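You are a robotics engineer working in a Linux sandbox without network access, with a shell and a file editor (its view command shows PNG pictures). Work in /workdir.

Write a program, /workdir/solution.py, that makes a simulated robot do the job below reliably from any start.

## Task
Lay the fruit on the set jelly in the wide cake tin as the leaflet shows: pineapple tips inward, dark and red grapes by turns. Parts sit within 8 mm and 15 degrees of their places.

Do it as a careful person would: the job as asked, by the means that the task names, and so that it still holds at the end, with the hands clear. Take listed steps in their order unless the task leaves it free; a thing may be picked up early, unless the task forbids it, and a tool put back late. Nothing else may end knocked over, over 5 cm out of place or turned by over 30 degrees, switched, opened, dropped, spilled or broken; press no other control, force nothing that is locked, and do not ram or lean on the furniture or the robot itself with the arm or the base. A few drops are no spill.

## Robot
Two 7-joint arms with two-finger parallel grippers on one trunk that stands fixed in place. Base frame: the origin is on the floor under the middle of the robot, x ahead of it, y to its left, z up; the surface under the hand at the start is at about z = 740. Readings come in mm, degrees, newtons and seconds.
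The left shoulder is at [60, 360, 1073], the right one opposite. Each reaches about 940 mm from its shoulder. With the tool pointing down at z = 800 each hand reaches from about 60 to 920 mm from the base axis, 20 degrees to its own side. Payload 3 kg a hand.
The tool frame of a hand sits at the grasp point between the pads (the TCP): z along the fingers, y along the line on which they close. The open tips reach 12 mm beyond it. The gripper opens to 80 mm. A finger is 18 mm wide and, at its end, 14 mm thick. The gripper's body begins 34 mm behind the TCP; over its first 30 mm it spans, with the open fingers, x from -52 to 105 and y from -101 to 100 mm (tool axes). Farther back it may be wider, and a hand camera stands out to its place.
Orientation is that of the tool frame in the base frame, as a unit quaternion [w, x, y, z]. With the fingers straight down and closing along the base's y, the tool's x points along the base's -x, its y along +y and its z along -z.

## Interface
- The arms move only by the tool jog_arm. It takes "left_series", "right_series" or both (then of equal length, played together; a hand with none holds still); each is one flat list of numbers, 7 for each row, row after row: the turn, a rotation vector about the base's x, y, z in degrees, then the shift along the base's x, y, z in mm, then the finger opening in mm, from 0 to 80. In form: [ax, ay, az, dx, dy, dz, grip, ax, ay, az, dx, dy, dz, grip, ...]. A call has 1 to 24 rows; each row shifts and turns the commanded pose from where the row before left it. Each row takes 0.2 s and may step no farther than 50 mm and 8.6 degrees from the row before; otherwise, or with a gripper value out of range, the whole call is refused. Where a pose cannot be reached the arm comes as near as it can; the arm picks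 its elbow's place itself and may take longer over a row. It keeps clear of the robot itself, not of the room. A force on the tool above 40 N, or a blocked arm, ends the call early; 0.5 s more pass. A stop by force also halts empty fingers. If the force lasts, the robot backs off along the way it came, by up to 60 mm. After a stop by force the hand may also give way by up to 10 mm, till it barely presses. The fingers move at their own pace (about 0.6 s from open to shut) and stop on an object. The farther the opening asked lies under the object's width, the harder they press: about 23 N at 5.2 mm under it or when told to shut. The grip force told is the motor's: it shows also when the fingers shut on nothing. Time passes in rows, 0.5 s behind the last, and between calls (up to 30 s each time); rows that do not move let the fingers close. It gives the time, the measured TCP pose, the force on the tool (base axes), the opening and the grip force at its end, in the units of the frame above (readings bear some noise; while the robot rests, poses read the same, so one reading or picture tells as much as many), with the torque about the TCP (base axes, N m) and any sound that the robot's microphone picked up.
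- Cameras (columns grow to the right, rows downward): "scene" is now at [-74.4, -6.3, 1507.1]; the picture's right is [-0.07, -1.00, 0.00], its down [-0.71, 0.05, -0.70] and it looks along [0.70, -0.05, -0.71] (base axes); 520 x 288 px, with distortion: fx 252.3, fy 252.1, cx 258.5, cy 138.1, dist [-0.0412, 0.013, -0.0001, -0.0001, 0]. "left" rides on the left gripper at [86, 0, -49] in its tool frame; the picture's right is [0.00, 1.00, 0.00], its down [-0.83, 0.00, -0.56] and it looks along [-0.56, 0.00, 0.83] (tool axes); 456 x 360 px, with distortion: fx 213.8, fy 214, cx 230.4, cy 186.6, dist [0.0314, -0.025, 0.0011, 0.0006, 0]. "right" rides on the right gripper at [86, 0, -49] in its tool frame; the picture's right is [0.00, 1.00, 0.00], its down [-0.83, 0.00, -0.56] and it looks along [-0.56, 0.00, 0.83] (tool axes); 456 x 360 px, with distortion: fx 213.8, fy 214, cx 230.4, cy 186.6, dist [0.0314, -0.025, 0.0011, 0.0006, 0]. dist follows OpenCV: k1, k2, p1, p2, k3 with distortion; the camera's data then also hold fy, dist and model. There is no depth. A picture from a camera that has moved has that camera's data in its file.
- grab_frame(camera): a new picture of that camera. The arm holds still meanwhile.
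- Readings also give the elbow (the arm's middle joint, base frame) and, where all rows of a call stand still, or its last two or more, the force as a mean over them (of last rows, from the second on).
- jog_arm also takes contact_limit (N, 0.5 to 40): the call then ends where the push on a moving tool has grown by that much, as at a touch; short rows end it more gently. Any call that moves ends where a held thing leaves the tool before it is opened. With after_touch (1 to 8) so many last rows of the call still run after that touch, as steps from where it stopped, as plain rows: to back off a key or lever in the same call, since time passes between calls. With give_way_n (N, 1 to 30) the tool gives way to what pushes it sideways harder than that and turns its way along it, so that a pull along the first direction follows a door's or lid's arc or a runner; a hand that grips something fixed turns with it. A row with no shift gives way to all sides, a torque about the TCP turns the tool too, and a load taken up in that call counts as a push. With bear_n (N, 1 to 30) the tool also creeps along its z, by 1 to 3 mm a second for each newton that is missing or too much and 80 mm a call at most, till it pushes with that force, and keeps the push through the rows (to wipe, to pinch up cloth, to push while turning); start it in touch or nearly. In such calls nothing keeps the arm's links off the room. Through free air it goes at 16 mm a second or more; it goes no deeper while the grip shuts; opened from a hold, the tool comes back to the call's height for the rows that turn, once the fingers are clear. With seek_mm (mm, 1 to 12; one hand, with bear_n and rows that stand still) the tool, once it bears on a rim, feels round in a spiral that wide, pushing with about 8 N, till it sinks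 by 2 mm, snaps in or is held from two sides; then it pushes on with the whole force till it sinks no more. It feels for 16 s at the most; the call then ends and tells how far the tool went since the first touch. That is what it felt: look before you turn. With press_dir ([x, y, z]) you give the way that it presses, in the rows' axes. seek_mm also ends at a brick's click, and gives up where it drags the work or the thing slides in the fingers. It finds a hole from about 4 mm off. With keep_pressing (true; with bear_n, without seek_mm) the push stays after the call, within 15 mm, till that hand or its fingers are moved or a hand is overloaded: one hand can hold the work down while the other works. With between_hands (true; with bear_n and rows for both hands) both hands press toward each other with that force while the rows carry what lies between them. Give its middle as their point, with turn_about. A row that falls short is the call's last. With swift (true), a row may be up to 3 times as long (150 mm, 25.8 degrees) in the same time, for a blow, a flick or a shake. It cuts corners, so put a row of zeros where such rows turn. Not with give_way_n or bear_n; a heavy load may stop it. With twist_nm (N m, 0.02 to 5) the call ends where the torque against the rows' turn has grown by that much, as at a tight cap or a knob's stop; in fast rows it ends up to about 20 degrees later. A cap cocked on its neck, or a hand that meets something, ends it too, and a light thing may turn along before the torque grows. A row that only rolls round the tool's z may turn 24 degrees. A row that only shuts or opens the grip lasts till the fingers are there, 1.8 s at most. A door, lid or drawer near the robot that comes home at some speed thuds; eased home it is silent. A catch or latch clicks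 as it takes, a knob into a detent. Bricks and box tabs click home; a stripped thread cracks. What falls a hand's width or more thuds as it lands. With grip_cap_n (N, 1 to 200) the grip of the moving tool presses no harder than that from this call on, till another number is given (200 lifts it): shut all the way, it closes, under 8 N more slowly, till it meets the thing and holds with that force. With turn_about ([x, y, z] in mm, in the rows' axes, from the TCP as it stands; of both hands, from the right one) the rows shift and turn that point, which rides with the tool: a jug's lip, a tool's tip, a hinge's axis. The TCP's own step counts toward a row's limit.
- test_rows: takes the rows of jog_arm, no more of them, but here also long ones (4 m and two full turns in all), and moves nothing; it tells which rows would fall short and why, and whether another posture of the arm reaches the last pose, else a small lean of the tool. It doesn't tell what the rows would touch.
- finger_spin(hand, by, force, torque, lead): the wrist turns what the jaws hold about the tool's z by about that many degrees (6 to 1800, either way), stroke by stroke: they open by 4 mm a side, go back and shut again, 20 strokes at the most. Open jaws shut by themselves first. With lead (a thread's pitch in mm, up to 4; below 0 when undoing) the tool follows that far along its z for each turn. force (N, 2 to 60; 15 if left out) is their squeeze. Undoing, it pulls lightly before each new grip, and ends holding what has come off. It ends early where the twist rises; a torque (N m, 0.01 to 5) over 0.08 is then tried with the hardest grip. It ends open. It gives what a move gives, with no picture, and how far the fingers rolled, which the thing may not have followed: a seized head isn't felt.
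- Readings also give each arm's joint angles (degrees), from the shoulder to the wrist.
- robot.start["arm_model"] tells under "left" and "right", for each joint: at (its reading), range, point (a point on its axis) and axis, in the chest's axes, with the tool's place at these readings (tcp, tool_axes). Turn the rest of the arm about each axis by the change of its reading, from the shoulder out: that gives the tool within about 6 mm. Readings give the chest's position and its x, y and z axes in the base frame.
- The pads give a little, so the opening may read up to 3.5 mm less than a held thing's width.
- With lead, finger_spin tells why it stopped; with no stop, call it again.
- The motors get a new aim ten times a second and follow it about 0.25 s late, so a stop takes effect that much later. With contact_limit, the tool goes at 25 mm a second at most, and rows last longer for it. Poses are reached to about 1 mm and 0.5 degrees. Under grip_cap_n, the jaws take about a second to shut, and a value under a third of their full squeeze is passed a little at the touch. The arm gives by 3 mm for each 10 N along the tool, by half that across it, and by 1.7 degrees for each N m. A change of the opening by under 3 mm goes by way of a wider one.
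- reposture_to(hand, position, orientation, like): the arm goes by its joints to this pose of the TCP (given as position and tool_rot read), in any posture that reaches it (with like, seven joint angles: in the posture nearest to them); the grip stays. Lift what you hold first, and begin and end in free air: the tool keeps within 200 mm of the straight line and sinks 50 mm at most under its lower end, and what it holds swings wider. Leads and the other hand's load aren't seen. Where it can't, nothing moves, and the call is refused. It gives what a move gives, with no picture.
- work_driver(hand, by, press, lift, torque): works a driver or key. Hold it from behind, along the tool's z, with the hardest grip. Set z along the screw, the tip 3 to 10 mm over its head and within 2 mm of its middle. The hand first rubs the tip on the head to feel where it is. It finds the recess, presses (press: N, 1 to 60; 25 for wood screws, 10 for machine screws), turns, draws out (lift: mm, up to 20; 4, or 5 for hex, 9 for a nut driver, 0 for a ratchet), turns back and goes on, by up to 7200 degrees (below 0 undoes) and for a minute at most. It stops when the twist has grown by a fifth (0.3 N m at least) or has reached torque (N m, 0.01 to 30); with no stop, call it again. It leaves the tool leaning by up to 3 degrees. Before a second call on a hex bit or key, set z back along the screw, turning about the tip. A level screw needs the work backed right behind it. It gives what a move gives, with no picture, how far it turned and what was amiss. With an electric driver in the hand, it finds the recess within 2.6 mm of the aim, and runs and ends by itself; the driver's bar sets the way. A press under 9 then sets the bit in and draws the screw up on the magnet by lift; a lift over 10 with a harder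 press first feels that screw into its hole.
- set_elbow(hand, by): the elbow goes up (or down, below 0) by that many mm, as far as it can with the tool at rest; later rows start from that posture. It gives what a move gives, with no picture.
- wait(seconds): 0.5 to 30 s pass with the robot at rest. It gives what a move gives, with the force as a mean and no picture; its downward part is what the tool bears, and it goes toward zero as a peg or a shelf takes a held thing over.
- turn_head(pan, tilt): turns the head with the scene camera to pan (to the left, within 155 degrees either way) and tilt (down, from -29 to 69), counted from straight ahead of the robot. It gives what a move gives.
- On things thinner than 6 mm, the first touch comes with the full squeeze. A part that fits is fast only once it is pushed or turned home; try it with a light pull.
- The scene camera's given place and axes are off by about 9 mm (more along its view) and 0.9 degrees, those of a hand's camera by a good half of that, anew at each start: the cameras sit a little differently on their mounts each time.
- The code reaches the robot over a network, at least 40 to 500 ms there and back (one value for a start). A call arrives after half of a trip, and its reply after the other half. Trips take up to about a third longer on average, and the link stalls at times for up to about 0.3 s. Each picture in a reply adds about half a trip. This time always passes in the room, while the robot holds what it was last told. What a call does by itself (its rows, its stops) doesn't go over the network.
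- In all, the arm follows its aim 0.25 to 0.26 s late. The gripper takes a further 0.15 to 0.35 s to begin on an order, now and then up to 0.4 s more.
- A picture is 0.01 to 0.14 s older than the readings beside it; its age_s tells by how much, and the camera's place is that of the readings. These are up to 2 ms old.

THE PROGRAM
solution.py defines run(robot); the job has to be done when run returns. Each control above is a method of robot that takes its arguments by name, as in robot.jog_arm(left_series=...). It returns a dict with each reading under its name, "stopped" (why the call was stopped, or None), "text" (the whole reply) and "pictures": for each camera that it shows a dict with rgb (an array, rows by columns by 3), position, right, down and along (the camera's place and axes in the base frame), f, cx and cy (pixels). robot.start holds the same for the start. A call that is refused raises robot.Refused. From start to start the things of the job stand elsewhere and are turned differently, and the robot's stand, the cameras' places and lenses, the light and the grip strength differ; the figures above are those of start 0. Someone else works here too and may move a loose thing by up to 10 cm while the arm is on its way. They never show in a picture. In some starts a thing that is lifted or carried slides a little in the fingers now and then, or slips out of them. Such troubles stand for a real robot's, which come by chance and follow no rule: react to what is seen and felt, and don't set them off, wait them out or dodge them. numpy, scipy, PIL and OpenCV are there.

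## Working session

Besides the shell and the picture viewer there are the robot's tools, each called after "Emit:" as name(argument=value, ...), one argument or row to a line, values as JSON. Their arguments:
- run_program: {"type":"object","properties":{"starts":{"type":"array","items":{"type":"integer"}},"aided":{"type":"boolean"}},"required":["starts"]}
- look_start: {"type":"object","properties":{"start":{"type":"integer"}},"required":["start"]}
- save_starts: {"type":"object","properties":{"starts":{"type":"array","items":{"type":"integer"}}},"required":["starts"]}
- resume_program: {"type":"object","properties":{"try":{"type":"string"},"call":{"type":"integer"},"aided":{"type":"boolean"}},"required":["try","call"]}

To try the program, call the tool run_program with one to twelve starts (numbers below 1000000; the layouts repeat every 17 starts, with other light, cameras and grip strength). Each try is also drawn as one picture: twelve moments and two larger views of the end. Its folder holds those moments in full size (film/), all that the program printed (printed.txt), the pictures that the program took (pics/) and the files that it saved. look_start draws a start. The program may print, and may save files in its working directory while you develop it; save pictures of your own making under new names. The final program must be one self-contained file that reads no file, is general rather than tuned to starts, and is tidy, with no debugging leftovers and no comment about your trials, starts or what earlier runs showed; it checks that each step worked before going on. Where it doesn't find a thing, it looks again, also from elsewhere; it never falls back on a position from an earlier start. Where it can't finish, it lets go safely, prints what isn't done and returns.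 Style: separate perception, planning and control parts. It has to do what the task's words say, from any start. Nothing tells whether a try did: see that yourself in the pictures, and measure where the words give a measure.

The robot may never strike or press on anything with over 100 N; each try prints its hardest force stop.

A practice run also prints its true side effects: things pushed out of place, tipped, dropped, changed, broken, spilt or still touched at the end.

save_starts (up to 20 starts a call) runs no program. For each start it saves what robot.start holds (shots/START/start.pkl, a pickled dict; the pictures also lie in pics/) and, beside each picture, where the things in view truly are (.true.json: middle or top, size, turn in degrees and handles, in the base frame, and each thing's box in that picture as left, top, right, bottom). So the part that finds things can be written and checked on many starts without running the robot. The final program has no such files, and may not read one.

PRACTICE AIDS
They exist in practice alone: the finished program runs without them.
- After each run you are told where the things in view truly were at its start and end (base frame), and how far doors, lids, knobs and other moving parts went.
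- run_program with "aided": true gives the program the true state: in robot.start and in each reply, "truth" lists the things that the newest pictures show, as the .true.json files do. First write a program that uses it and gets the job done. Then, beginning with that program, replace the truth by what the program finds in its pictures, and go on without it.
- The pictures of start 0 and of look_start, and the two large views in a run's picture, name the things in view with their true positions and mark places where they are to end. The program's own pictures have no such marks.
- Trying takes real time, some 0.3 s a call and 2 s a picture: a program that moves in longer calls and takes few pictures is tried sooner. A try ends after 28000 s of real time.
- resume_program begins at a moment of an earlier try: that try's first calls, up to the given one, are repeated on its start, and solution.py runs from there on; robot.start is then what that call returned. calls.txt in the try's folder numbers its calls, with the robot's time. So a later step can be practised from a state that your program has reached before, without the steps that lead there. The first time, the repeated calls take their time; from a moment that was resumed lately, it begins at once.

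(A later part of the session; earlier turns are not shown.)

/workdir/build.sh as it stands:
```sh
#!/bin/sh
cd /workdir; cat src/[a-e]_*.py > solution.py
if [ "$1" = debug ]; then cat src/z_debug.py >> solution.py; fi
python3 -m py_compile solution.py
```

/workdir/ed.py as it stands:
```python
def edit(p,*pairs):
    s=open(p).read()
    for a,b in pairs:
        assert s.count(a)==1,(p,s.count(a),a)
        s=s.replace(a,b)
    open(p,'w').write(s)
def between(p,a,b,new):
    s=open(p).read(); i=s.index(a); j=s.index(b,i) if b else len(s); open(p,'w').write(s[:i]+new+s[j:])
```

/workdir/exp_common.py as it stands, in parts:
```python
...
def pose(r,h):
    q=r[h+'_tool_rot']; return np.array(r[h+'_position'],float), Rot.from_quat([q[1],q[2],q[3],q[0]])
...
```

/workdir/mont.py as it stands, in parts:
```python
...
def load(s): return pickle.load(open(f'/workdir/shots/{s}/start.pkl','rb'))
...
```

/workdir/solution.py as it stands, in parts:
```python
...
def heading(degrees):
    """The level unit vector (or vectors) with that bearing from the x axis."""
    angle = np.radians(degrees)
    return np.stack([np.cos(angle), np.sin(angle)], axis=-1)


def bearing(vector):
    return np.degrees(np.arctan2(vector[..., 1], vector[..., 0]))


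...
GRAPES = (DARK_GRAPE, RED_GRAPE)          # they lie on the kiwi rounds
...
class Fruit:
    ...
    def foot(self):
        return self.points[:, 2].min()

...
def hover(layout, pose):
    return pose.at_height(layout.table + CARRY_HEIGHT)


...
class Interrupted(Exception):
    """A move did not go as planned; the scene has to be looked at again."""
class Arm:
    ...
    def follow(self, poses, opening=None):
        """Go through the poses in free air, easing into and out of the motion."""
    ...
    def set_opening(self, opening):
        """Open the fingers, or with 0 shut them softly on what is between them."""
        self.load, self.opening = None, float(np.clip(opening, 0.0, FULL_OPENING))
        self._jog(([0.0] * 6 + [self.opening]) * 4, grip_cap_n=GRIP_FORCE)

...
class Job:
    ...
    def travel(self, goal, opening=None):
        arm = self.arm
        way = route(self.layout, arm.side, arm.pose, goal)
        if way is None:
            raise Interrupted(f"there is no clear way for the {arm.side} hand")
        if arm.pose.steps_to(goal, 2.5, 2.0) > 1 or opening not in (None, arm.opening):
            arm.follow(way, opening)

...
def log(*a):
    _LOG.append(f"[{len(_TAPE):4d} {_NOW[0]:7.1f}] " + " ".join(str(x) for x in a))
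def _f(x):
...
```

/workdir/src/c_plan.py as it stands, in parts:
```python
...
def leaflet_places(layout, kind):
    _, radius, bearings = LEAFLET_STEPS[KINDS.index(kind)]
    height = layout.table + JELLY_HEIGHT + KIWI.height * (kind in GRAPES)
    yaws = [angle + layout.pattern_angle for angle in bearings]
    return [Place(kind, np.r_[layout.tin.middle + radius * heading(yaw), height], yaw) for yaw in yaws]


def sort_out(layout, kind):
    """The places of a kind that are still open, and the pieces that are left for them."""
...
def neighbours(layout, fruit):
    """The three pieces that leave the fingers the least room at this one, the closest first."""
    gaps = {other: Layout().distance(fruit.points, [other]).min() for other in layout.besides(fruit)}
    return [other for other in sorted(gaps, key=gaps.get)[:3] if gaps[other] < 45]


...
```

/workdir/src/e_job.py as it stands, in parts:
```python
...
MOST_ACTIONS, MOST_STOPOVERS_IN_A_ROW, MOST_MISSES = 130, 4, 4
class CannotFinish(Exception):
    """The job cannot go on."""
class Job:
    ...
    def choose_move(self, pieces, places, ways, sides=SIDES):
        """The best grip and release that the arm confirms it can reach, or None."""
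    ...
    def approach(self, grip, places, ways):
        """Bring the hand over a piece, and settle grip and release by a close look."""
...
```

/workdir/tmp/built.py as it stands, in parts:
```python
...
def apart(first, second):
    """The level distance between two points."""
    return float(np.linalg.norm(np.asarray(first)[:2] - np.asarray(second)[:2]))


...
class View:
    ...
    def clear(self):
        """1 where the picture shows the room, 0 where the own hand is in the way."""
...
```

```bash
cd /workdir; cat > /tmp/e.py <<'EOF'
from ed import edit, between
between("src/e_job.py", '    def move_one(self, pieces, is_due):', '        self.stopovers_in_a_row = (self.stopovers_in_a_row +',
'''    def choose_grip(self, pieces, places, ways):
        """A grip on one of these pieces of a kind.

        If none can be got at, or the fingers keep missing, it is a grip on a piece that is in the way.
        """
        misses = sum(apart(grip.fruit.middle, pieces[0].middle) < 30 for grip in self.failed_grips)
        directly = [(pieces, ways)]
        making_room = [([other], [True]) for other in neighbours(self.layout, pieces[0])]
        for candidates, allowed in directly + making_room if misses < MOST_MISSES else making_room + directly:
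            if move := self.choose_move(candidates, places, allowed):
                if candidates is not pieces:
                    self.failed_grips.clear()
                return move[0]
        if not self.failed_grips:
            raise CannotFinish(f"no way was found to move a {pieces[0].kind.name}")
        self.failed_grips.clear()
        return self.choose_grip(pieces, places, ways)

    def move_one(self, pieces, is_due):
        """Lay one of these pieces of a kind if they are due, or else bring it to a better spot."""
        layout, kind = self.layout, pieces[0].kind
        places = sort_out(layout, kind)[0] or leaflet_places(layout, kind)
        may_stop_over = self.stopovers_in_a_row < MOST_STOPOVERS_IN_A_ROW or not is_due
        ways = [False] * is_due + [True] * may_stop_over
        grip = self.choose_grip(pieces, places, ways)
        grip, release = self.approach(grip, places, ways if grip.fruit in pieces else [True])
''')
EOF
PYTHONPATH=. python3 /tmp/e.py; sed -n 166,222p src/e_job.py; ./build.sh debug; sed -n 545,560p runs/027_start207/calls.txt | cut -c1-150; cat t_plan.py | head -60
```

```text
    # ---- Choosing a move ------------------------------------------------------------

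    def choose_move(self, pieces, places, ways, sides=SIDES):
        """The best grip and release that the arm confirms it can reach, or None."""
        for least_room in (0.5, -3.0):
            hands = {side: (self.arms[side].pose.yaw, 0.5 * (side != self.arm.side)) for side in sides}
            untried = (move for move in moves(self.layout, hands, pieces, places, ways, least_room)
                       if not any(move[0].resembles(grip) for grip in self.failed_grips))
            for grip, options in islice(untried, 40):
                self.use(grip.side)
                if self.can_visit(grip.pose):
                    release = next((option for option in options if self.can_visit(grip.pose, option.pose)), None)
                    if release:
                        return grip, release
        return None

    def choose_grip(self, pieces, places, ways):
        """A grip on one of these pieces of a kind.

        If none can be got at, or the fingers keep missing, it is a grip on a piece that is in the way.
        """
        misses = sum(apart(grip.fruit.middle, pieces[0].middle) < 30 for grip in self.failed_grips)
        directly = [(pieces, ways)]
        making_room = [([other], [True]) for other in neighbours(self.layout, pieces[0])]
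        for candidates, allowed in directly + making_room if misses < MOST_MISSES else making_room + directly:
            if move := self.choose_move(candidates, places, allowed):
                if candidates is not pieces:
                    self.failed_grips.clear()
                return move[0]
        if not self.failed_grips:
            raise CannotFinish(f"no way was found to move a {pieces[0].kind.name}")
        self.failed_grips.clear()
        return self.choose_grip(pieces, places, ways)

    def move_one(self, pieces, is_due):
        """Lay one of these pieces of a kind if they are due, or else bring it to a better spot."""
        layout, kind = self.layout, pieces[0].kind
        places = sort_out(layout, kind)[0] or leaflet_places(layout, kind)
        may_stop_over = self.stopovers_in_a_row < MOST_STOPOVERS_IN_A_ROW or not is_due
        ways = [False] * is_due + [True] * may_stop_over
        grip = self.choose_grip(pieces, places, ways)
        grip, release = self.approach(grip, places, ways if grip.fruit in pieces else [True])
        self.stopovers_in_a_row = (self.stopovers_in_a_row + layout.lies_flat(grip.fruit)) * grip.for_stopover
        piece = self.carry(grip, release)
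        for _ in range(2):
            if release.place.is_stopover or release.place.misfit(piece) <= NEAT:
                break
            touch_up = self.choose_move([piece], [release.place], [False], [self.arm.side])
            if touch_up is None:
                break
            piece = self.carry(*touch_up)

    # ---- Taking and laying a piece ----------------------------------------------------

    def approach(self, grip, places, ways):
        """Bring the hand over a piece, and settle grip and release by a close look."""
545 836.4 s grab_frame
546 836.5 s test_rows
547 836.6 s test_rows
548 838.0 s jog_arm
549 842.1 s jog_arm
550 846.1 s jog_arm
551 847.4 s jog_arm
552 849.4 s jog_arm
553 850.8 s jog_arm
554 853.7 s jog_arm
555 855.3 s jog_arm
556 855.4 s test_rows
557 857.0 s jog_arm
558 857.1 s grab_frame
559 857.2 s test_rows
560 861.1 s jog_arm
from tlib import *
import time
def lay(s):
    d=pickle.load(open(f'tmp/lay{s}.pkl','rb'))
    L=S.Layout(d['table'],S.Footing(**d['tin']),S.Footing(**d['leaflet']),[S.Footing(**t) for t in d['trays']],[S.Fruit(S.KINDS[k],m,a) for k,m,a in d['fruit'] if m[1]>-640]); L.trays=L.trays[:2]; L.mark_work_area(); return L
class FA:
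    def __init__(s,side): s.side=side; s.pose=S.PARKED[side]; s.load=None; s.shoulder_twist=0
    def can_follow(s,p): return True
def desc(L,g):
    gap=g.pose.position[2]-g.fruit.foot; p=g.pose
    r=S.room(L,[p],S.hand_points(S.width_in_grip(g.held),g.opening),[f for f in L.fruit if f is not g.fruit]); sl=S.arm_slack(g.side,p)
    return g.fruit.kind.name[0]+g.side[0].upper()+('*' if g.for_stopover else '')+(f'/{p.lean:.0f}' if p.lean else '')+(f'b{p.bank:.0f}' if p.bank else '')+(f'o{g.opening:.0f}' if g.opening in(60,80) else '')+(f'^{gap:.0f}' if gap>15 and not p.lean else '')+(f'[{r:.1f},{sl:.0f}]' if r<3 or sl<8 else '')
class J(S.Job):
    def __init__(j,L):
        j.layout=L; j.arms={h:FA(h) for h in S.SIDES}; j.arm=j.arms['left']; j.stopovers_in_a_row=0; j.failed_grips=[]; j.inspected_with=None; j.out=[]
    def park(j): j.arm.pose=S.PARKED[j.arm.side]
    def inspect_tin(j): j.inspected_with=list(S.open_counts(j.layout))
    def approach(j,g,places,ways):
        j.arm.pose=S.hover(j.layout,g.pose); return j.choose_move([g.fruit],places,ways,[g.side])
    def search(j,k): raise S.CannotFinish('lost')
    def carry(j,g,r):
        L=j.layout; j.out.append(desc(L,g)); f=r.pose.to_base(g.held); L.fruit.remove(g.fruit)
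        if g.fruit.tilt>1: j.out[-1]+=f'(t{g.fruit.tilt:.0f}>{f.tilt:.0f}@{r.pose.lean:.0f})'
        if f.tilt<45: f=S.laid_flat(L,f)
        else: f.middle=f.middle+S.Z_AXIS*(L.floor_at(f.middle)-f.foot)
        L.fruit.append(f); j.arm.pose=S.hover(L,r.pose); return f
    def go(j,n=60):
        try:
            for _ in range(n):
                if not j.act(): break
            else: j.out.append('LOOP')
        except S.CannotFinish as e: j.out.append(f'STUCK {e}')
        return j.out
if __name__=='__main__':
  for s in map(int,sys.argv[1:]):
    t0=time.time(); out=J(lay(s)).go()
    print(s,len(out),' '.join(out),'t%.0f'%(time.time()-t0),flush=True)
```

```bash
cd /workdir; export OMP_NUM_THREADS=1; (python3 t_plan.py 0 1 2 3 4 5 6 7 8 > /tmp/p1.txt 2>&1 &) ; python3 t_plan.py 9 10 11 12 13 14 15 16; sleep 20; cat /tmp/p1.txt
```

```text
9 20 sL/-12 pL pL pL pL pL pL/30 kL kL kL kR kR^21 kR*/45 kR dL dL dL rL rR rR t10
10 21 sL[2.1,96] pL pL pL pL/10 pL*o60 pL pL*/45o60 pL kL kL kL kL kL kR/-12 dL dL/30 dL/30[51.2,4] rL rR rL/-12 t19
11 20 sL pL pL pL pL/10 pL/20 pL^21 kL kL kL kR kR kR*b7^19 kL dL dL dL rL rR rR t8
12 21 sL pL pL pL pL/10 pL* pL pL*/-12b-7o60 pL kL kL kR kR kR/30 kL^21 dL dL dL/30 rL rL rR t12
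13 19 sL/30 pL pL pL pL/-12 pL/10 pL/10 kL kL kL kL kR/10 kL/30 dL dL dL rL rR/30 rL^21 t8
14 20 sL*/38o60 sL pL pL pL pL pL/-12 pL/30 kL kL kL kL kR kR/30 dL dL dL/-12 rR rR rR^21 t12
15 21 sL pL pL pL pL pL^21 pL*/45o60 pL kL kL kL kR kL/-12 kR* kL dL dL dL rL rR/-12 rR/30 t11
16 20 sL pL pL pL pL pL/10 pL/-12 kL kL kL kL kL/-12 kR* kL dL dL dL rL rR rR/-12 t7
0 19 sL/30[14.5,2] pL pL pL pL pL pL/-12 kL kR kR kR kR kR/30 dL dL^21 dL/20 rL rR rR/-12 t8
1 20 sL/20 pL pL pL pL pL pL/10[2.7,43] kL kL kL kR kR kR^21 dL dL dL*/45 dL rL rL rR/10 t9
2 20 sL pL pL pL pL pL pL kL kL kL kR kR kR/30 dR dR dL*/45 dL rL rR rR t9
3 19 sL pL pL pL pL pL pL kL kL kL kL kL kL/-12 dL dL dL/30[8.8,0] rL rL rR/30 t9
4 19 sL pL pL pL/10 pL/10 pL/10 pL^21 kL kL kL kR kR/10 kR/-12 dL dL dL/-12 rL rR/20 rR/10 t8
5 20 sL/-12 pL pL pL pL pL/10 pL*/45 pL kL kL kL kR kR/20 kL^21 dL dL dL rL rL/-12 rR/20 t12
6 20 sL pL pL pL/10 pL/10 pL^21 pL*/51[0.9,10] pL kL kL kR kR kR^21 kR^21 dR dL dL rL rL rR t18
7 19 sL/-12 pL pL pL pL pL/10 pL^21 kL kR kR kR kR^21 kR^21 dL dL/-12 dL/-12 rL rL rR t10
8 20 sL/20 pL pL pL pL pL/-12 pL^21 kL kL kR kR kR kR*/51b-7o80 kR dL dL dL rL rL rR t10
```

Emit:
resume_program(
  try="027_start207",
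  call=555,
  aided=true,
)

```text
start 207: the program ran to its end; ended at 1302 s after 269 calls; force stops 0; side effects: none; picture: runs/028_start207/film.png
truly, at the start (base frame, mm): wide cake tin middle [650.0, 310.0, 759.0], turned -92.0 degrees; pineapple wedge middle [656.0, 741.0, 747.0], turned -30.0 degrees; kiwi round middle [558.0, -1.0, 750.0], turned -57.0 degrees; pineapple wedge middle [547.0, 771.0, 747.0], turned 30.0 degrees; kiwi round middle [430.0, 18.0, 746.0], turned 102.0 degrees; pineapple wedge middle [365.0, 470.0, 747.0], turned -150.0 degrees; kiwi round middle [758.0, -51.0, 750.0], turned -111.0 degrees; pineapple wedge middle [478.0, 354.0, 747.0], turned -126.0 degrees; kiwi round middle [607.0, -115.0, 746.0], turned 1.0 degrees; pineapple wedge middle [619.0, 647.0, 751.0], turned 95.0 degrees; kiwi round middle [764.0, 79.0, 750.0], turned -1.0 degrees; pineapple wedge middle [620.0, 566.0, 751.0], turned -8.0 degrees; kiwi round middle [667.0, 112.0, 750.0], turned -139.0 degrees; dark grape half middle [868.0, 583.0, 748.0], turned 21.0 degrees; red grape half middle [484.0, 91.0, 748.0], turned -37.0 degrees; dark grape half middle [721.0, 736.0, 748.0], turned -68.0 degrees
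truly, at the end (base frame, mm): wide cake tin middle [657.0, 303.0, 759.0], turned -91.0 degrees; pineapple wedge middle [732.0, 305.0, 763.0], turned -1.0 degrees; kiwi round middle [657.0, 235.0, 762.0], turned -107.0 degrees; pineapple wedge middle [692.0, 368.0, 763.0], turned 61.0 degrees; kiwi round middle [590.0, 340.0, 762.0], turned 91.0 degrees; pineapple wedge middle [580.0, 304.0, 763.0], turned -179.0 degrees; kiwi round middle [720.0, 264.0, 762.0], turned -45.0 degrees; pineapple wedge middle [620.0, 239.0, 763.0], turned -119.0 degrees; kiwi round middle [655.0, 373.0, 762.0], turned 63.0 degrees; pineapple wedge middle [618.0, 370.0, 763.0], turned 121.0 degrees; kiwi round middle [597.0, 268.0, 762.0], turned -11.0 degrees; pineapple wedge middle [697.0, 240.0, 763.0], turned -59.0 degrees; kiwi round middle [720.0, 341.0, 762.0], turned -128.0 degrees; dark grape half middle [718.0, 341.0, 776.0], turned -7.0 degrees; red grape half middle [720.0, 264.0, 776.0], turned -37.0 degrees; dark grape half middle [657.0, 230.0, 776.0], turned -73.0 degrees
The fruit lies in the tin as the leaflet shows.
calls 267 time 1302 cpu 62
```

```bash
cd /workdir; cat /tmp/p1.txt | tail -1; grep -v "jog\|confirm\|  pine\|  kiwi\|  straw\|  dark\|  red\|find_tin\|choose_move\|approach" runs/028_start207/log.txt | cut -c1-200 | head -120
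```

```text
8 20 sL/20 pL pL pL pL pL/-12 pL^21 kL kL kR kR kR kR*/51b-7o80 kR dL dL dL rL rL rR t10
[   0     0.0] > survey
[  28   892.7] > calibrate right [View, View, View ..4]
[  43   917.6] < calibrate 0.29
[  43   917.6] > calibrate left [View, View, View ..4]
[  61   947.2] < calibrate -0.15
[  61   947.2] > inspect_tin
[  70   986.7] REVIEW 3 [656.7, 300.7, 756.1] tin Footing([656.7, 300.7] 0.0 s0.29) cpu 0.2
[  70   986.7] > move_one [strawberry[656.7, 312.2, 775.1] yaw 0 tilt 0 s0.97]
[  76   990.0] > take Grip(left strawberry[656.7, 312.3, 775.1] yaw 0 tilt 0 s0.96 P[656.7, 312.3, 770.6] y60 l0 b0 open 51.0 stop False)
[  80  1002.4] > deliver Release(Place([656.7, 300.7, 756.1] -90) P[656.7, 300.7, 770.6] y60 l0 b-0 open 47.0) False
[  82  1003.8]    TRUTH hulled strawberry (656.0, 298.0, 837.0) -40.0 0
[  82  1003.8]    TRUTH steel fruit tray (660.0, 37.0, 745.0) -90.0 0
[  82  1003.8] > set_down Release(Place([656.7, 300.7, 756.1] -90) P[656.7, 300.7, 770.6] y60 l0 b-0 open 47.0)
[  84  1010.2] < set_down strawberry[657.6, 301.4, 775.1] yaw -0 tilt 0 s0.00
[  86  1011.6]    TRUTH hulled strawberry (657.0, 301.0, 775.0) -41.0 0
[  86  1011.6] < deliver strawberry[657.3, 300.2, 775.1] yaw -0 tilt 0 s0.96
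[  86  1011.6] LAID strawberry[657.3, 300.2, 775.1] yaw -0 tilt 0 s0.96 want Place([656.7, 300.7, 756.1] -90) misfit 0.10
[  86  1011.6] > inspect_tin
[  95  1021.5] REVIEW 3 [656.7, 300.7, 756.1] tin Footing([656.7, 300.7] 0.0 s0.30) cpu 0.2
[  95  1021.5] > move_one [kiwi[729.4, 86.5, 750.1] yaw 0 tilt 0 s0.96, kiwi[372.9, 397.8, 746.1] yaw 0 tilt 0 s0.95]
[ 101  1025.9] > take Grip(left kiwi[373.8, 397.6, 746.1] yaw 0 tilt 0 s0.93 P[373.8, 397.6, 754.6] y-180 l0 b0 open 57.0 stop False)
[ 105  1037.9] > deliver Release(Place([656.7, 372.7, 756.1] 90) P[656.7, 372.7, 770.6] y-180 l0 b-0 open 45.0) False
[ 107  1040.7]    TRUTH kiwi round (655.0, 372.0, 825.0) 64.0 0
[ 107  1040.7] > set_down Release(Place([656.7, 372.7, 756.1] 90) P[656.7, 372.7, 770.6] y-180 l0 b-0 open 45.0)
[ 110  1048.6] < set_down kiwi[657.2, 374.3, 762.1] yaw -0 tilt 0 s0.00
[ 112  1050.0]    TRUTH wide cake tin (657.0, 303.0, 759.0) -91.0 0
[ 112  1050.0]    TRUTH pineapple wedge (732.0, 305.0, 763.0) -1.0 0
[ 112  1050.0]    TRUTH kiwi round (657.0, 235.0, 762.0) -107.0 0
[ 112  1050.0]    TRUTH pineapple wedge (692.0, 368.0, 763.0) 61.0 0
[ 112  1050.0]    TRUTH kiwi round (590.0, 340.0, 762.0) 91.0 0
[ 112  1050.0]    TRUTH pineapple wedge (580.0, 304.0, 763.0) -179.0 0
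[ 112  1050.0]    TRUTH pineapple wedge (620.0, 239.0, 763.0) -119.0 0
[ 112  1050.0]    TRUTH kiwi round (655.0, 373.0, 762.0) 63.0 0
[ 112  1050.0]    TRUTH pineapple wedge (618.0, 370.0, 763.0) 121.0 0
[ 112  1050.0]    TRUTH kiwi round (597.0, 268.0, 762.0) -11.0 0
[ 112  1050.0]    TRUTH pineapple wedge (697.0, 240.0, 763.0) -59.0 0
[ 112  1050.0]    TRUTH kiwi round (720.0, 341.0, 762.0) -128.0 0
[ 112  1050.0]    TRUTH hulled strawberry (657.0, 302.0, 775.0) -41.0 0
[ 112  1050.0] < deliver kiwi[656.1, 372.9, 762.1] yaw -0 tilt 0 s0.89
[ 112  1050.0] LAID kiwi[656.1, 372.9, 762.1] yaw -0 tilt 0 s0.89 want Place([656.7, 372.7, 756.1] 90) misfit 0.08
[ 115  1058.5] > move_one [kiwi[729.4, 86.5, 750.1] yaw 0 tilt 0 s0.96]
[ 121  1062.5] > take Grip(left kiwi[728.9, 86.6, 750.1] yaw 0 tilt 0 s0.93 P[728.9, 86.6, 758.6] y-0 l0 b0 open 57.0 stop False)
[ 125  1072.7] > deliver Release(Place([719.1, 264.7, 756.1] -30) P[719.1, 264.7, 770.6] y30 l0 b-0 open 45.0) False
[ 127  1074.5]    TRUTH kiwi round (717.0, 263.0, 823.0) -45.0 1
[ 127  1074.5] > set_down Release(Place([719.1, 264.7, 756.1] -30) P[719.1, 264.7, 770.6] y30 l0 b-0 open 45.0)
[ 130  1081.5] < set_down kiwi[719.9, 263.7, 762.1] yaw 30 tilt 0 s0.00
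[ 132  1082.9]    TRUTH kiwi round (720.0, 264.0, 762.0) -45.0 0
[ 132  1082.9] < deliver kiwi[719.3, 263.2, 762.1] yaw 30 tilt 0 s0.77
[ 132  1082.9] LAID kiwi[719.3, 263.2, 762.1] yaw 30 tilt 0 s0.77 want Place([719.1, 264.7, 756.1] -30) misfit 0.19
[ 132  1082.9] > inspect_tin
[ 141  1093.0] REVIEW 3 [656.7, 302.4, 756.1] tin Footing([656.7, 302.4] 0.0 s0.29) cpu 1.4
[ 141  1093.0] > move_one [dark[722.7, 738.5, 748.1] yaw 0 tilt 0 s0.98, dark[575.8, 597.5, 752.1] yaw 0 tilt 0 s0.98, dark[866.8, 582.2, 748.1] yaw 0 tilt 0 s0.98]
[ 147  1098.4] > take Grip(left dark[723.2, 738.4, 748.1] yaw 0 tilt 0 s0.98 P[723.2, 738.4, 754.6] y-160 l0 b0 open 37.0 stop False)
[ 151  1108.3] > deliver Release(Place([656.7, 230.4, 768.1] -90) P[656.7, 230.4, 782.6] y-170 l0 b-0 open 33.0) False
[ 153  1111.7]    TRUTH dark grape half (659.0, 231.0, 827.0) -72.0 1
[ 153  1111.7] > set_down Release(Place([656.7, 230.4, 768.1] -90) P[656.7, 230.4, 782.6] y-170 l0 b-0 open 33.0)
[ 156  1118.1] < set_down dark[656.7, 229.7, 776.1] yaw -10 tilt 0 s0.00
[ 158  1119.2]    TRUTH dark grape half (657.0, 230.0, 776.0) -73.0 0
[ 158  1119.2] < deliver dark[656.5, 229.0, 776.1] yaw -10 tilt 0 s0.83
[ 158  1119.2] LAID dark[656.5, 229.0, 776.1] yaw -10 tilt 0 s0.83 want Place([656.7, 230.4, 768.1] -90) misfit 0.17
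[ 158  1119.2] > move_one [dark[575.8, 597.5, 752.1] yaw 0 tilt 0 s0.98, dark[866.8, 582.2, 748.1] yaw 0 tilt 0 s0.98]
[ 164  1122.5] > take Grip(left dark[576.1, 597.7, 752.1] yaw 0 tilt 0 s0.97 P[576.1, 597.7, 758.6] y-160 l0 b0 open 37.0 stop False)
[ 168  1133.6] > deliver Release(Place([594.3, 338.4, 768.1] 150) P[594.3, 338.4, 782.6] y-140 l0 b-0 open 33.0) False
[ 170  1135.8]    TRUTH dark grape half (593.0, 337.0, 823.0) 122.0 1
[ 170  1135.8] > set_down Release(Place([594.3, 338.4, 768.1] 150) P[594.3, 338.4, 782.6] y-140 l0 b-0 open 33.0)
[ 172  1141.3] < set_down dark[596.6, 341.2, 776.1] yaw 20 tilt 0 s0.00
[ 174  1142.6]    TRUTH dark grape half (596.0, 341.0, 776.0) 123.0 0
[ 174  1142.6] < deliver dark[596.0, 340.2, 776.1] yaw 20 tilt 0 s0.99
[ 174  1142.6] LAID dark[596.0, 340.2, 776.1] yaw 20 tilt 0 s0.99 want Place([594.3, 338.4, 768.1] 150) misfit 0.31
[ 174  1142.6] > move_one [dark[866.8, 582.2, 748.1] yaw 0 tilt 0 s0.98]
[ 181  1153.7] > take Grip(left dark[867.9, 582.0, 748.1] yaw 0 tilt 0 s0.99 P[867.9, 582.0, 757.4] y140 l30 b0 open 37.0 stop False)
[ 185  1165.6] > deliver Release(Place([719.1, 338.4, 768.1] 30) P[719.1, 338.4, 785.4] y110 l30 b-0 open 33.0) False
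[ 187  1168.5]    TRUTH dark grape half (720.0, 340.0, 822.0) -8.0 1
[ 187  1168.5] > set_down Release(Place([719.1, 338.4, 768.1] 30) P[719.1, 338.4, 785.4] y110 l30 b-0 open 33.0)
[ 189  1173.9] < set_down dark[719.2, 339.7, 776.1] yaw -30 tilt 0 s0.00
[ 191  1175.1]    TRUTH dark grape half (718.0, 341.0, 776.0) -7.0 0
[ 191  1175.1] < deliver dark[718.3, 340.7, 776.1] yaw -30 tilt 0 s0.95
[ 191  1175.1] LAID dark[718.3, 340.7, 776.1] yaw -30 tilt 0 s0.95 want Place([719.1, 338.4, 768.1] 30) misfit 0.30
[ 191  1175.1] > inspect_tin
[ 200  1185.3] REVIEW 3 [656.7, 302.4, 756.1] tin Footing([656.7, 302.4] 0.0 s0.27) cpu 3.2
[ 200  1185.3] > move_one [red[844.4, -4.5, 748.1] yaw 0 tilt 0 s0.98, red[664.6, -135.3, 748.1] yaw 0 tilt 0 s0.97, red[483.4, 91.0, 748.1] yaw 0 tilt 0 s0.97]
[ 206  1191.9] > take Grip(left red[483.6, 90.9, 748.1] yaw 0 tilt 0 s0.98 P[483.6, 90.9, 754.6] y-140 l0 b0 open 37.0 stop False)
[ 210  1202.5] > deliver Release(Place([719.1, 266.4, 768.1] -30) P[719.1, 266.4, 782.6] y-140 l0 b-0 open 33.0) False
[ 212  1204.9]    TRUTH red grape half (721.0, 269.0, 824.0) -37.0 1
[ 212  1204.9] > set_down Release(Place([719.1, 266.4, 768.1] -30) P[719.1, 266.4, 782.6] y-140 l0 b-0 open 33.0)
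[ 214  1210.8] < set_down red[718.9, 263.1, 776.1] yaw -0 tilt 0 s0.00
[ 216  1212.0]    TRUTH red grape half (720.0, 264.0, 776.0) -37.0 0
[ 216  1212.0] < deliver red[719.6, 263.2, 776.1] yaw -0 tilt 0 s0.97
[ 216  1212.0] LAID red[719.6, 263.2, 776.1] yaw -0 tilt 0 s0.97 want Place([719.1, 266.4, 768.1] -30) misfit 0.41
[ 216  1212.0] > move_one [red[844.4, -4.5, 748.1] yaw 0 tilt 0 s0.98, red[664.6, -135.3, 748.1] yaw 0 tilt 0 s0.97]
[ 222  1215.4] > take Grip(left red[664.8, -135.0, 748.1] yaw 0 tilt 0 s0.97 P[664.8, -135.0, 754.6] y-140 l0 b0 open 37.0 stop False)
[ 225  1224.9] > deliver Release(Place([656.7, 374.4, 768.1] 90) P[656.7, 374.4, 782.6] y-170 l0 b-0 open 33.0) False
[ 227  1228.2] > set_down Release(Place([656.7, 374.4, 768.1] 90) P[656.7, 374.4, 782.6] y-170 l0 b-0 open 33.0)
[ 230  1234.5] < set_down red[657.0, 374.9, 776.1] yaw -30 tilt 0 s0.00
[ 232  1235.6] < deliver red[656.5, 374.3, 776.1] yaw -30 tilt 0 s0.89
[ 232  1235.6] LAID red[656.5, 374.3, 776.1] yaw -30 tilt 0 s0.89 want Place([656.7, 374.4, 768.1] 90) misfit 0.02
[ 232  1235.6] > move_one [red[844.4, -4.5, 748.1] yaw 0 tilt 0 s0.98]
[ 241  1249.8] > take Grip(right red[844.2, -4.8, 748.1] yaw 0 tilt 0 s0.96 P[844.2, -4.8, 757.4] y200 l30 b0 open 37.0 stop False)
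[ 246  1260.5] > deliver Release(Place([594.3, 266.4, 768.1] 210) P[594.3, 266.4, 785.4] y170 l30 b-0 open 25.0) False
[ 248  1263.3] > set_down Release(Place([594.3, 266.4, 768.1] 210) P[594.3, 266.4, 785.4] y170 l30 b-0 open 25.0)
[ 251  1270.0] < set_down red[594.9, 266.8, 776.1] yaw -30 tilt 0 s0.00
[ 253  1271.1] < deliver red[594.3, 265.9, 776.1] yaw -30 tilt 0 s0.92
[ 253  1271.1] LAID red[594.3, 265.9, 776.1] yaw -30 tilt 0 s0.92 want Place([594.3, 266.4, 768.1] 210) misfit 0.06
[ 253  1271.1] > inspect_tin
[ 264  1288.5] REVIEW 3 [656.7, 302.4, 756.1] tin Footing([656.7, 302.4] 0.0 s0.29) cpu 4.7
[ 264  1288.5] > withdraw
[ 267  1302.4] END table 740.07 tin Footing([656.7, 302.4] 0.0 s0.29) pattern -90.00
[ 267  1302.4] END kiwi[657.3, 234.3, 762.1] yaw 0 tilt 0 s0.83
[ 267  1302.4] END kiwi[590.1, 339.5, 762.1] yaw 0 tilt 0 s0.82
[ 267  1302.4] END pineapple[692.5, 367.0, 763.6] yaw 61 tilt 0 s0.74
[ 267  1302.4] END pineapple[731.1, 305.3, 763.6] yaw -1 tilt 0 s0.76
[ 267  1302.4] END pineapple[620.9, 238.2, 763.6] yaw -120 tilt 0 s0.84
[ 267  1302.4] END kiwi[597.0, 267.2, 762.1] yaw 0 tilt 0 s0.77
[ 267  1302.4] END pineapple[617.9, 368.4, 763.6] yaw 121 tilt 0 s0.86
[ 267  1302.4] END kiwi[720.0, 340.3, 762.1] yaw 0 tilt 0 s0.82
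[ 267  1302.4] END pineapple[695.7, 239.3, 763.6] yaw -58 tilt 0 s0.74
[ 267  1302.4] END pineapple[580.3, 303.3, 763.6] yaw -177 tilt 0 s0.74
[ 267  1302.4] END strawberry[657.1, 301.7, 775.1] yaw -0 tilt 0 s0.96
[ 267  1302.4] END kiwi[655.4, 372.5, 762.1] yaw -0 tilt 0 s0.79
[ 267  1302.4] END kiwi[720.0, 263.3, 762.1] yaw 30 tilt 0 s0.73
```

View /workdir/runs/028_start207/film.png

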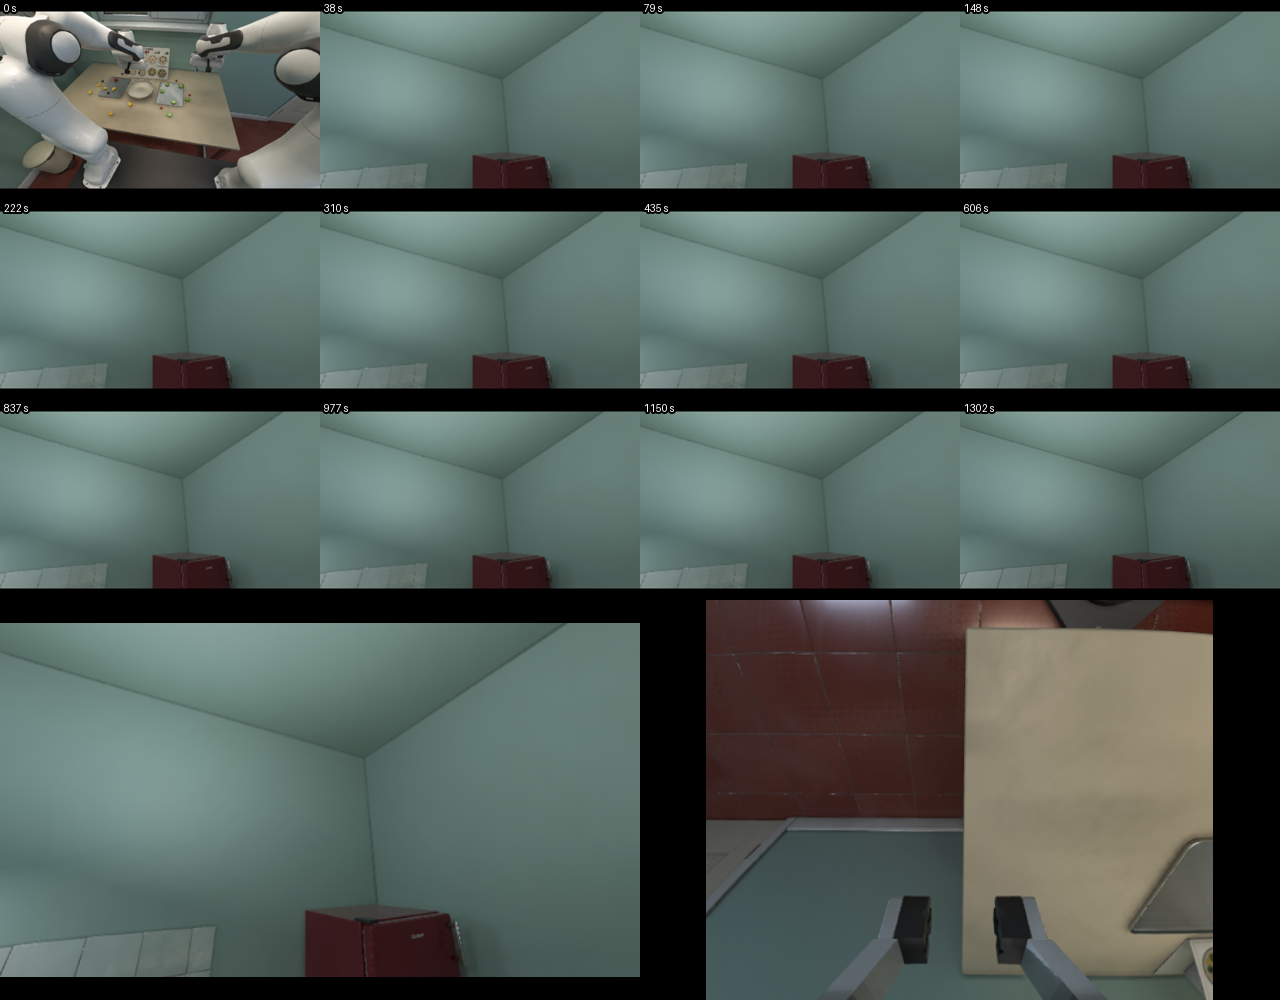

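```bash
cd /workdir; cat > src/z_fault2.py <<'EOF'


# ---------------------------------------------------------------- fault injection (practice only): grapes over the full tin
_LIMIT = 3000
_dl3 = Job.deliver
_FAULTS = {}
def _dl4(self, release, was_askew):
    arm = self.arm
    if not _FAULTS:
        _FAULTS.update(rng=np.random.default_rng(int(abs(arm.pose.position.sum() * 1000)) % 100000), left=3, skip=2)
    kind, rng = arm.load.kind, _FAULTS["rng"]
    if kind in GRAPES and not release.place.is_stopover and _FAULTS["left"]:
        _FAULTS["skip"] -= 1
        if _FAULTS["skip"] < 0:
            _FAULTS["skip"] = 1
            _FAULTS["left"] -= 1
            goal = hover(self.layout, release.pose)
            self.travel(goal)
            angle = bearing(release.place.foot[:2] - self.layout.tin.middle) + rng.uniform(-35, 35)
            spot = self.layout.tin.middle + rng.uniform(70, 100) * heading(angle)
            stop = replace(goal, position=np.r_[spot, goal.position[2]])
            width, arm.load = arm.width, None
            log("FAULT drop", kind.name, _f(stop))
            arm.follow([stop])
            arm.follow([stop], min(80, width + 10))
            arm.set_opening(0.0)
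            raise Interrupted(f"FAULT {kind.name}")
    return _dl3(self, release, was_askew)
Job.deliver = _dl4
EOF
./build.sh debug; cat src/z_fault2.py >> solution.py; python3 -m py_compile solution.py
```

```text
(no output)
```

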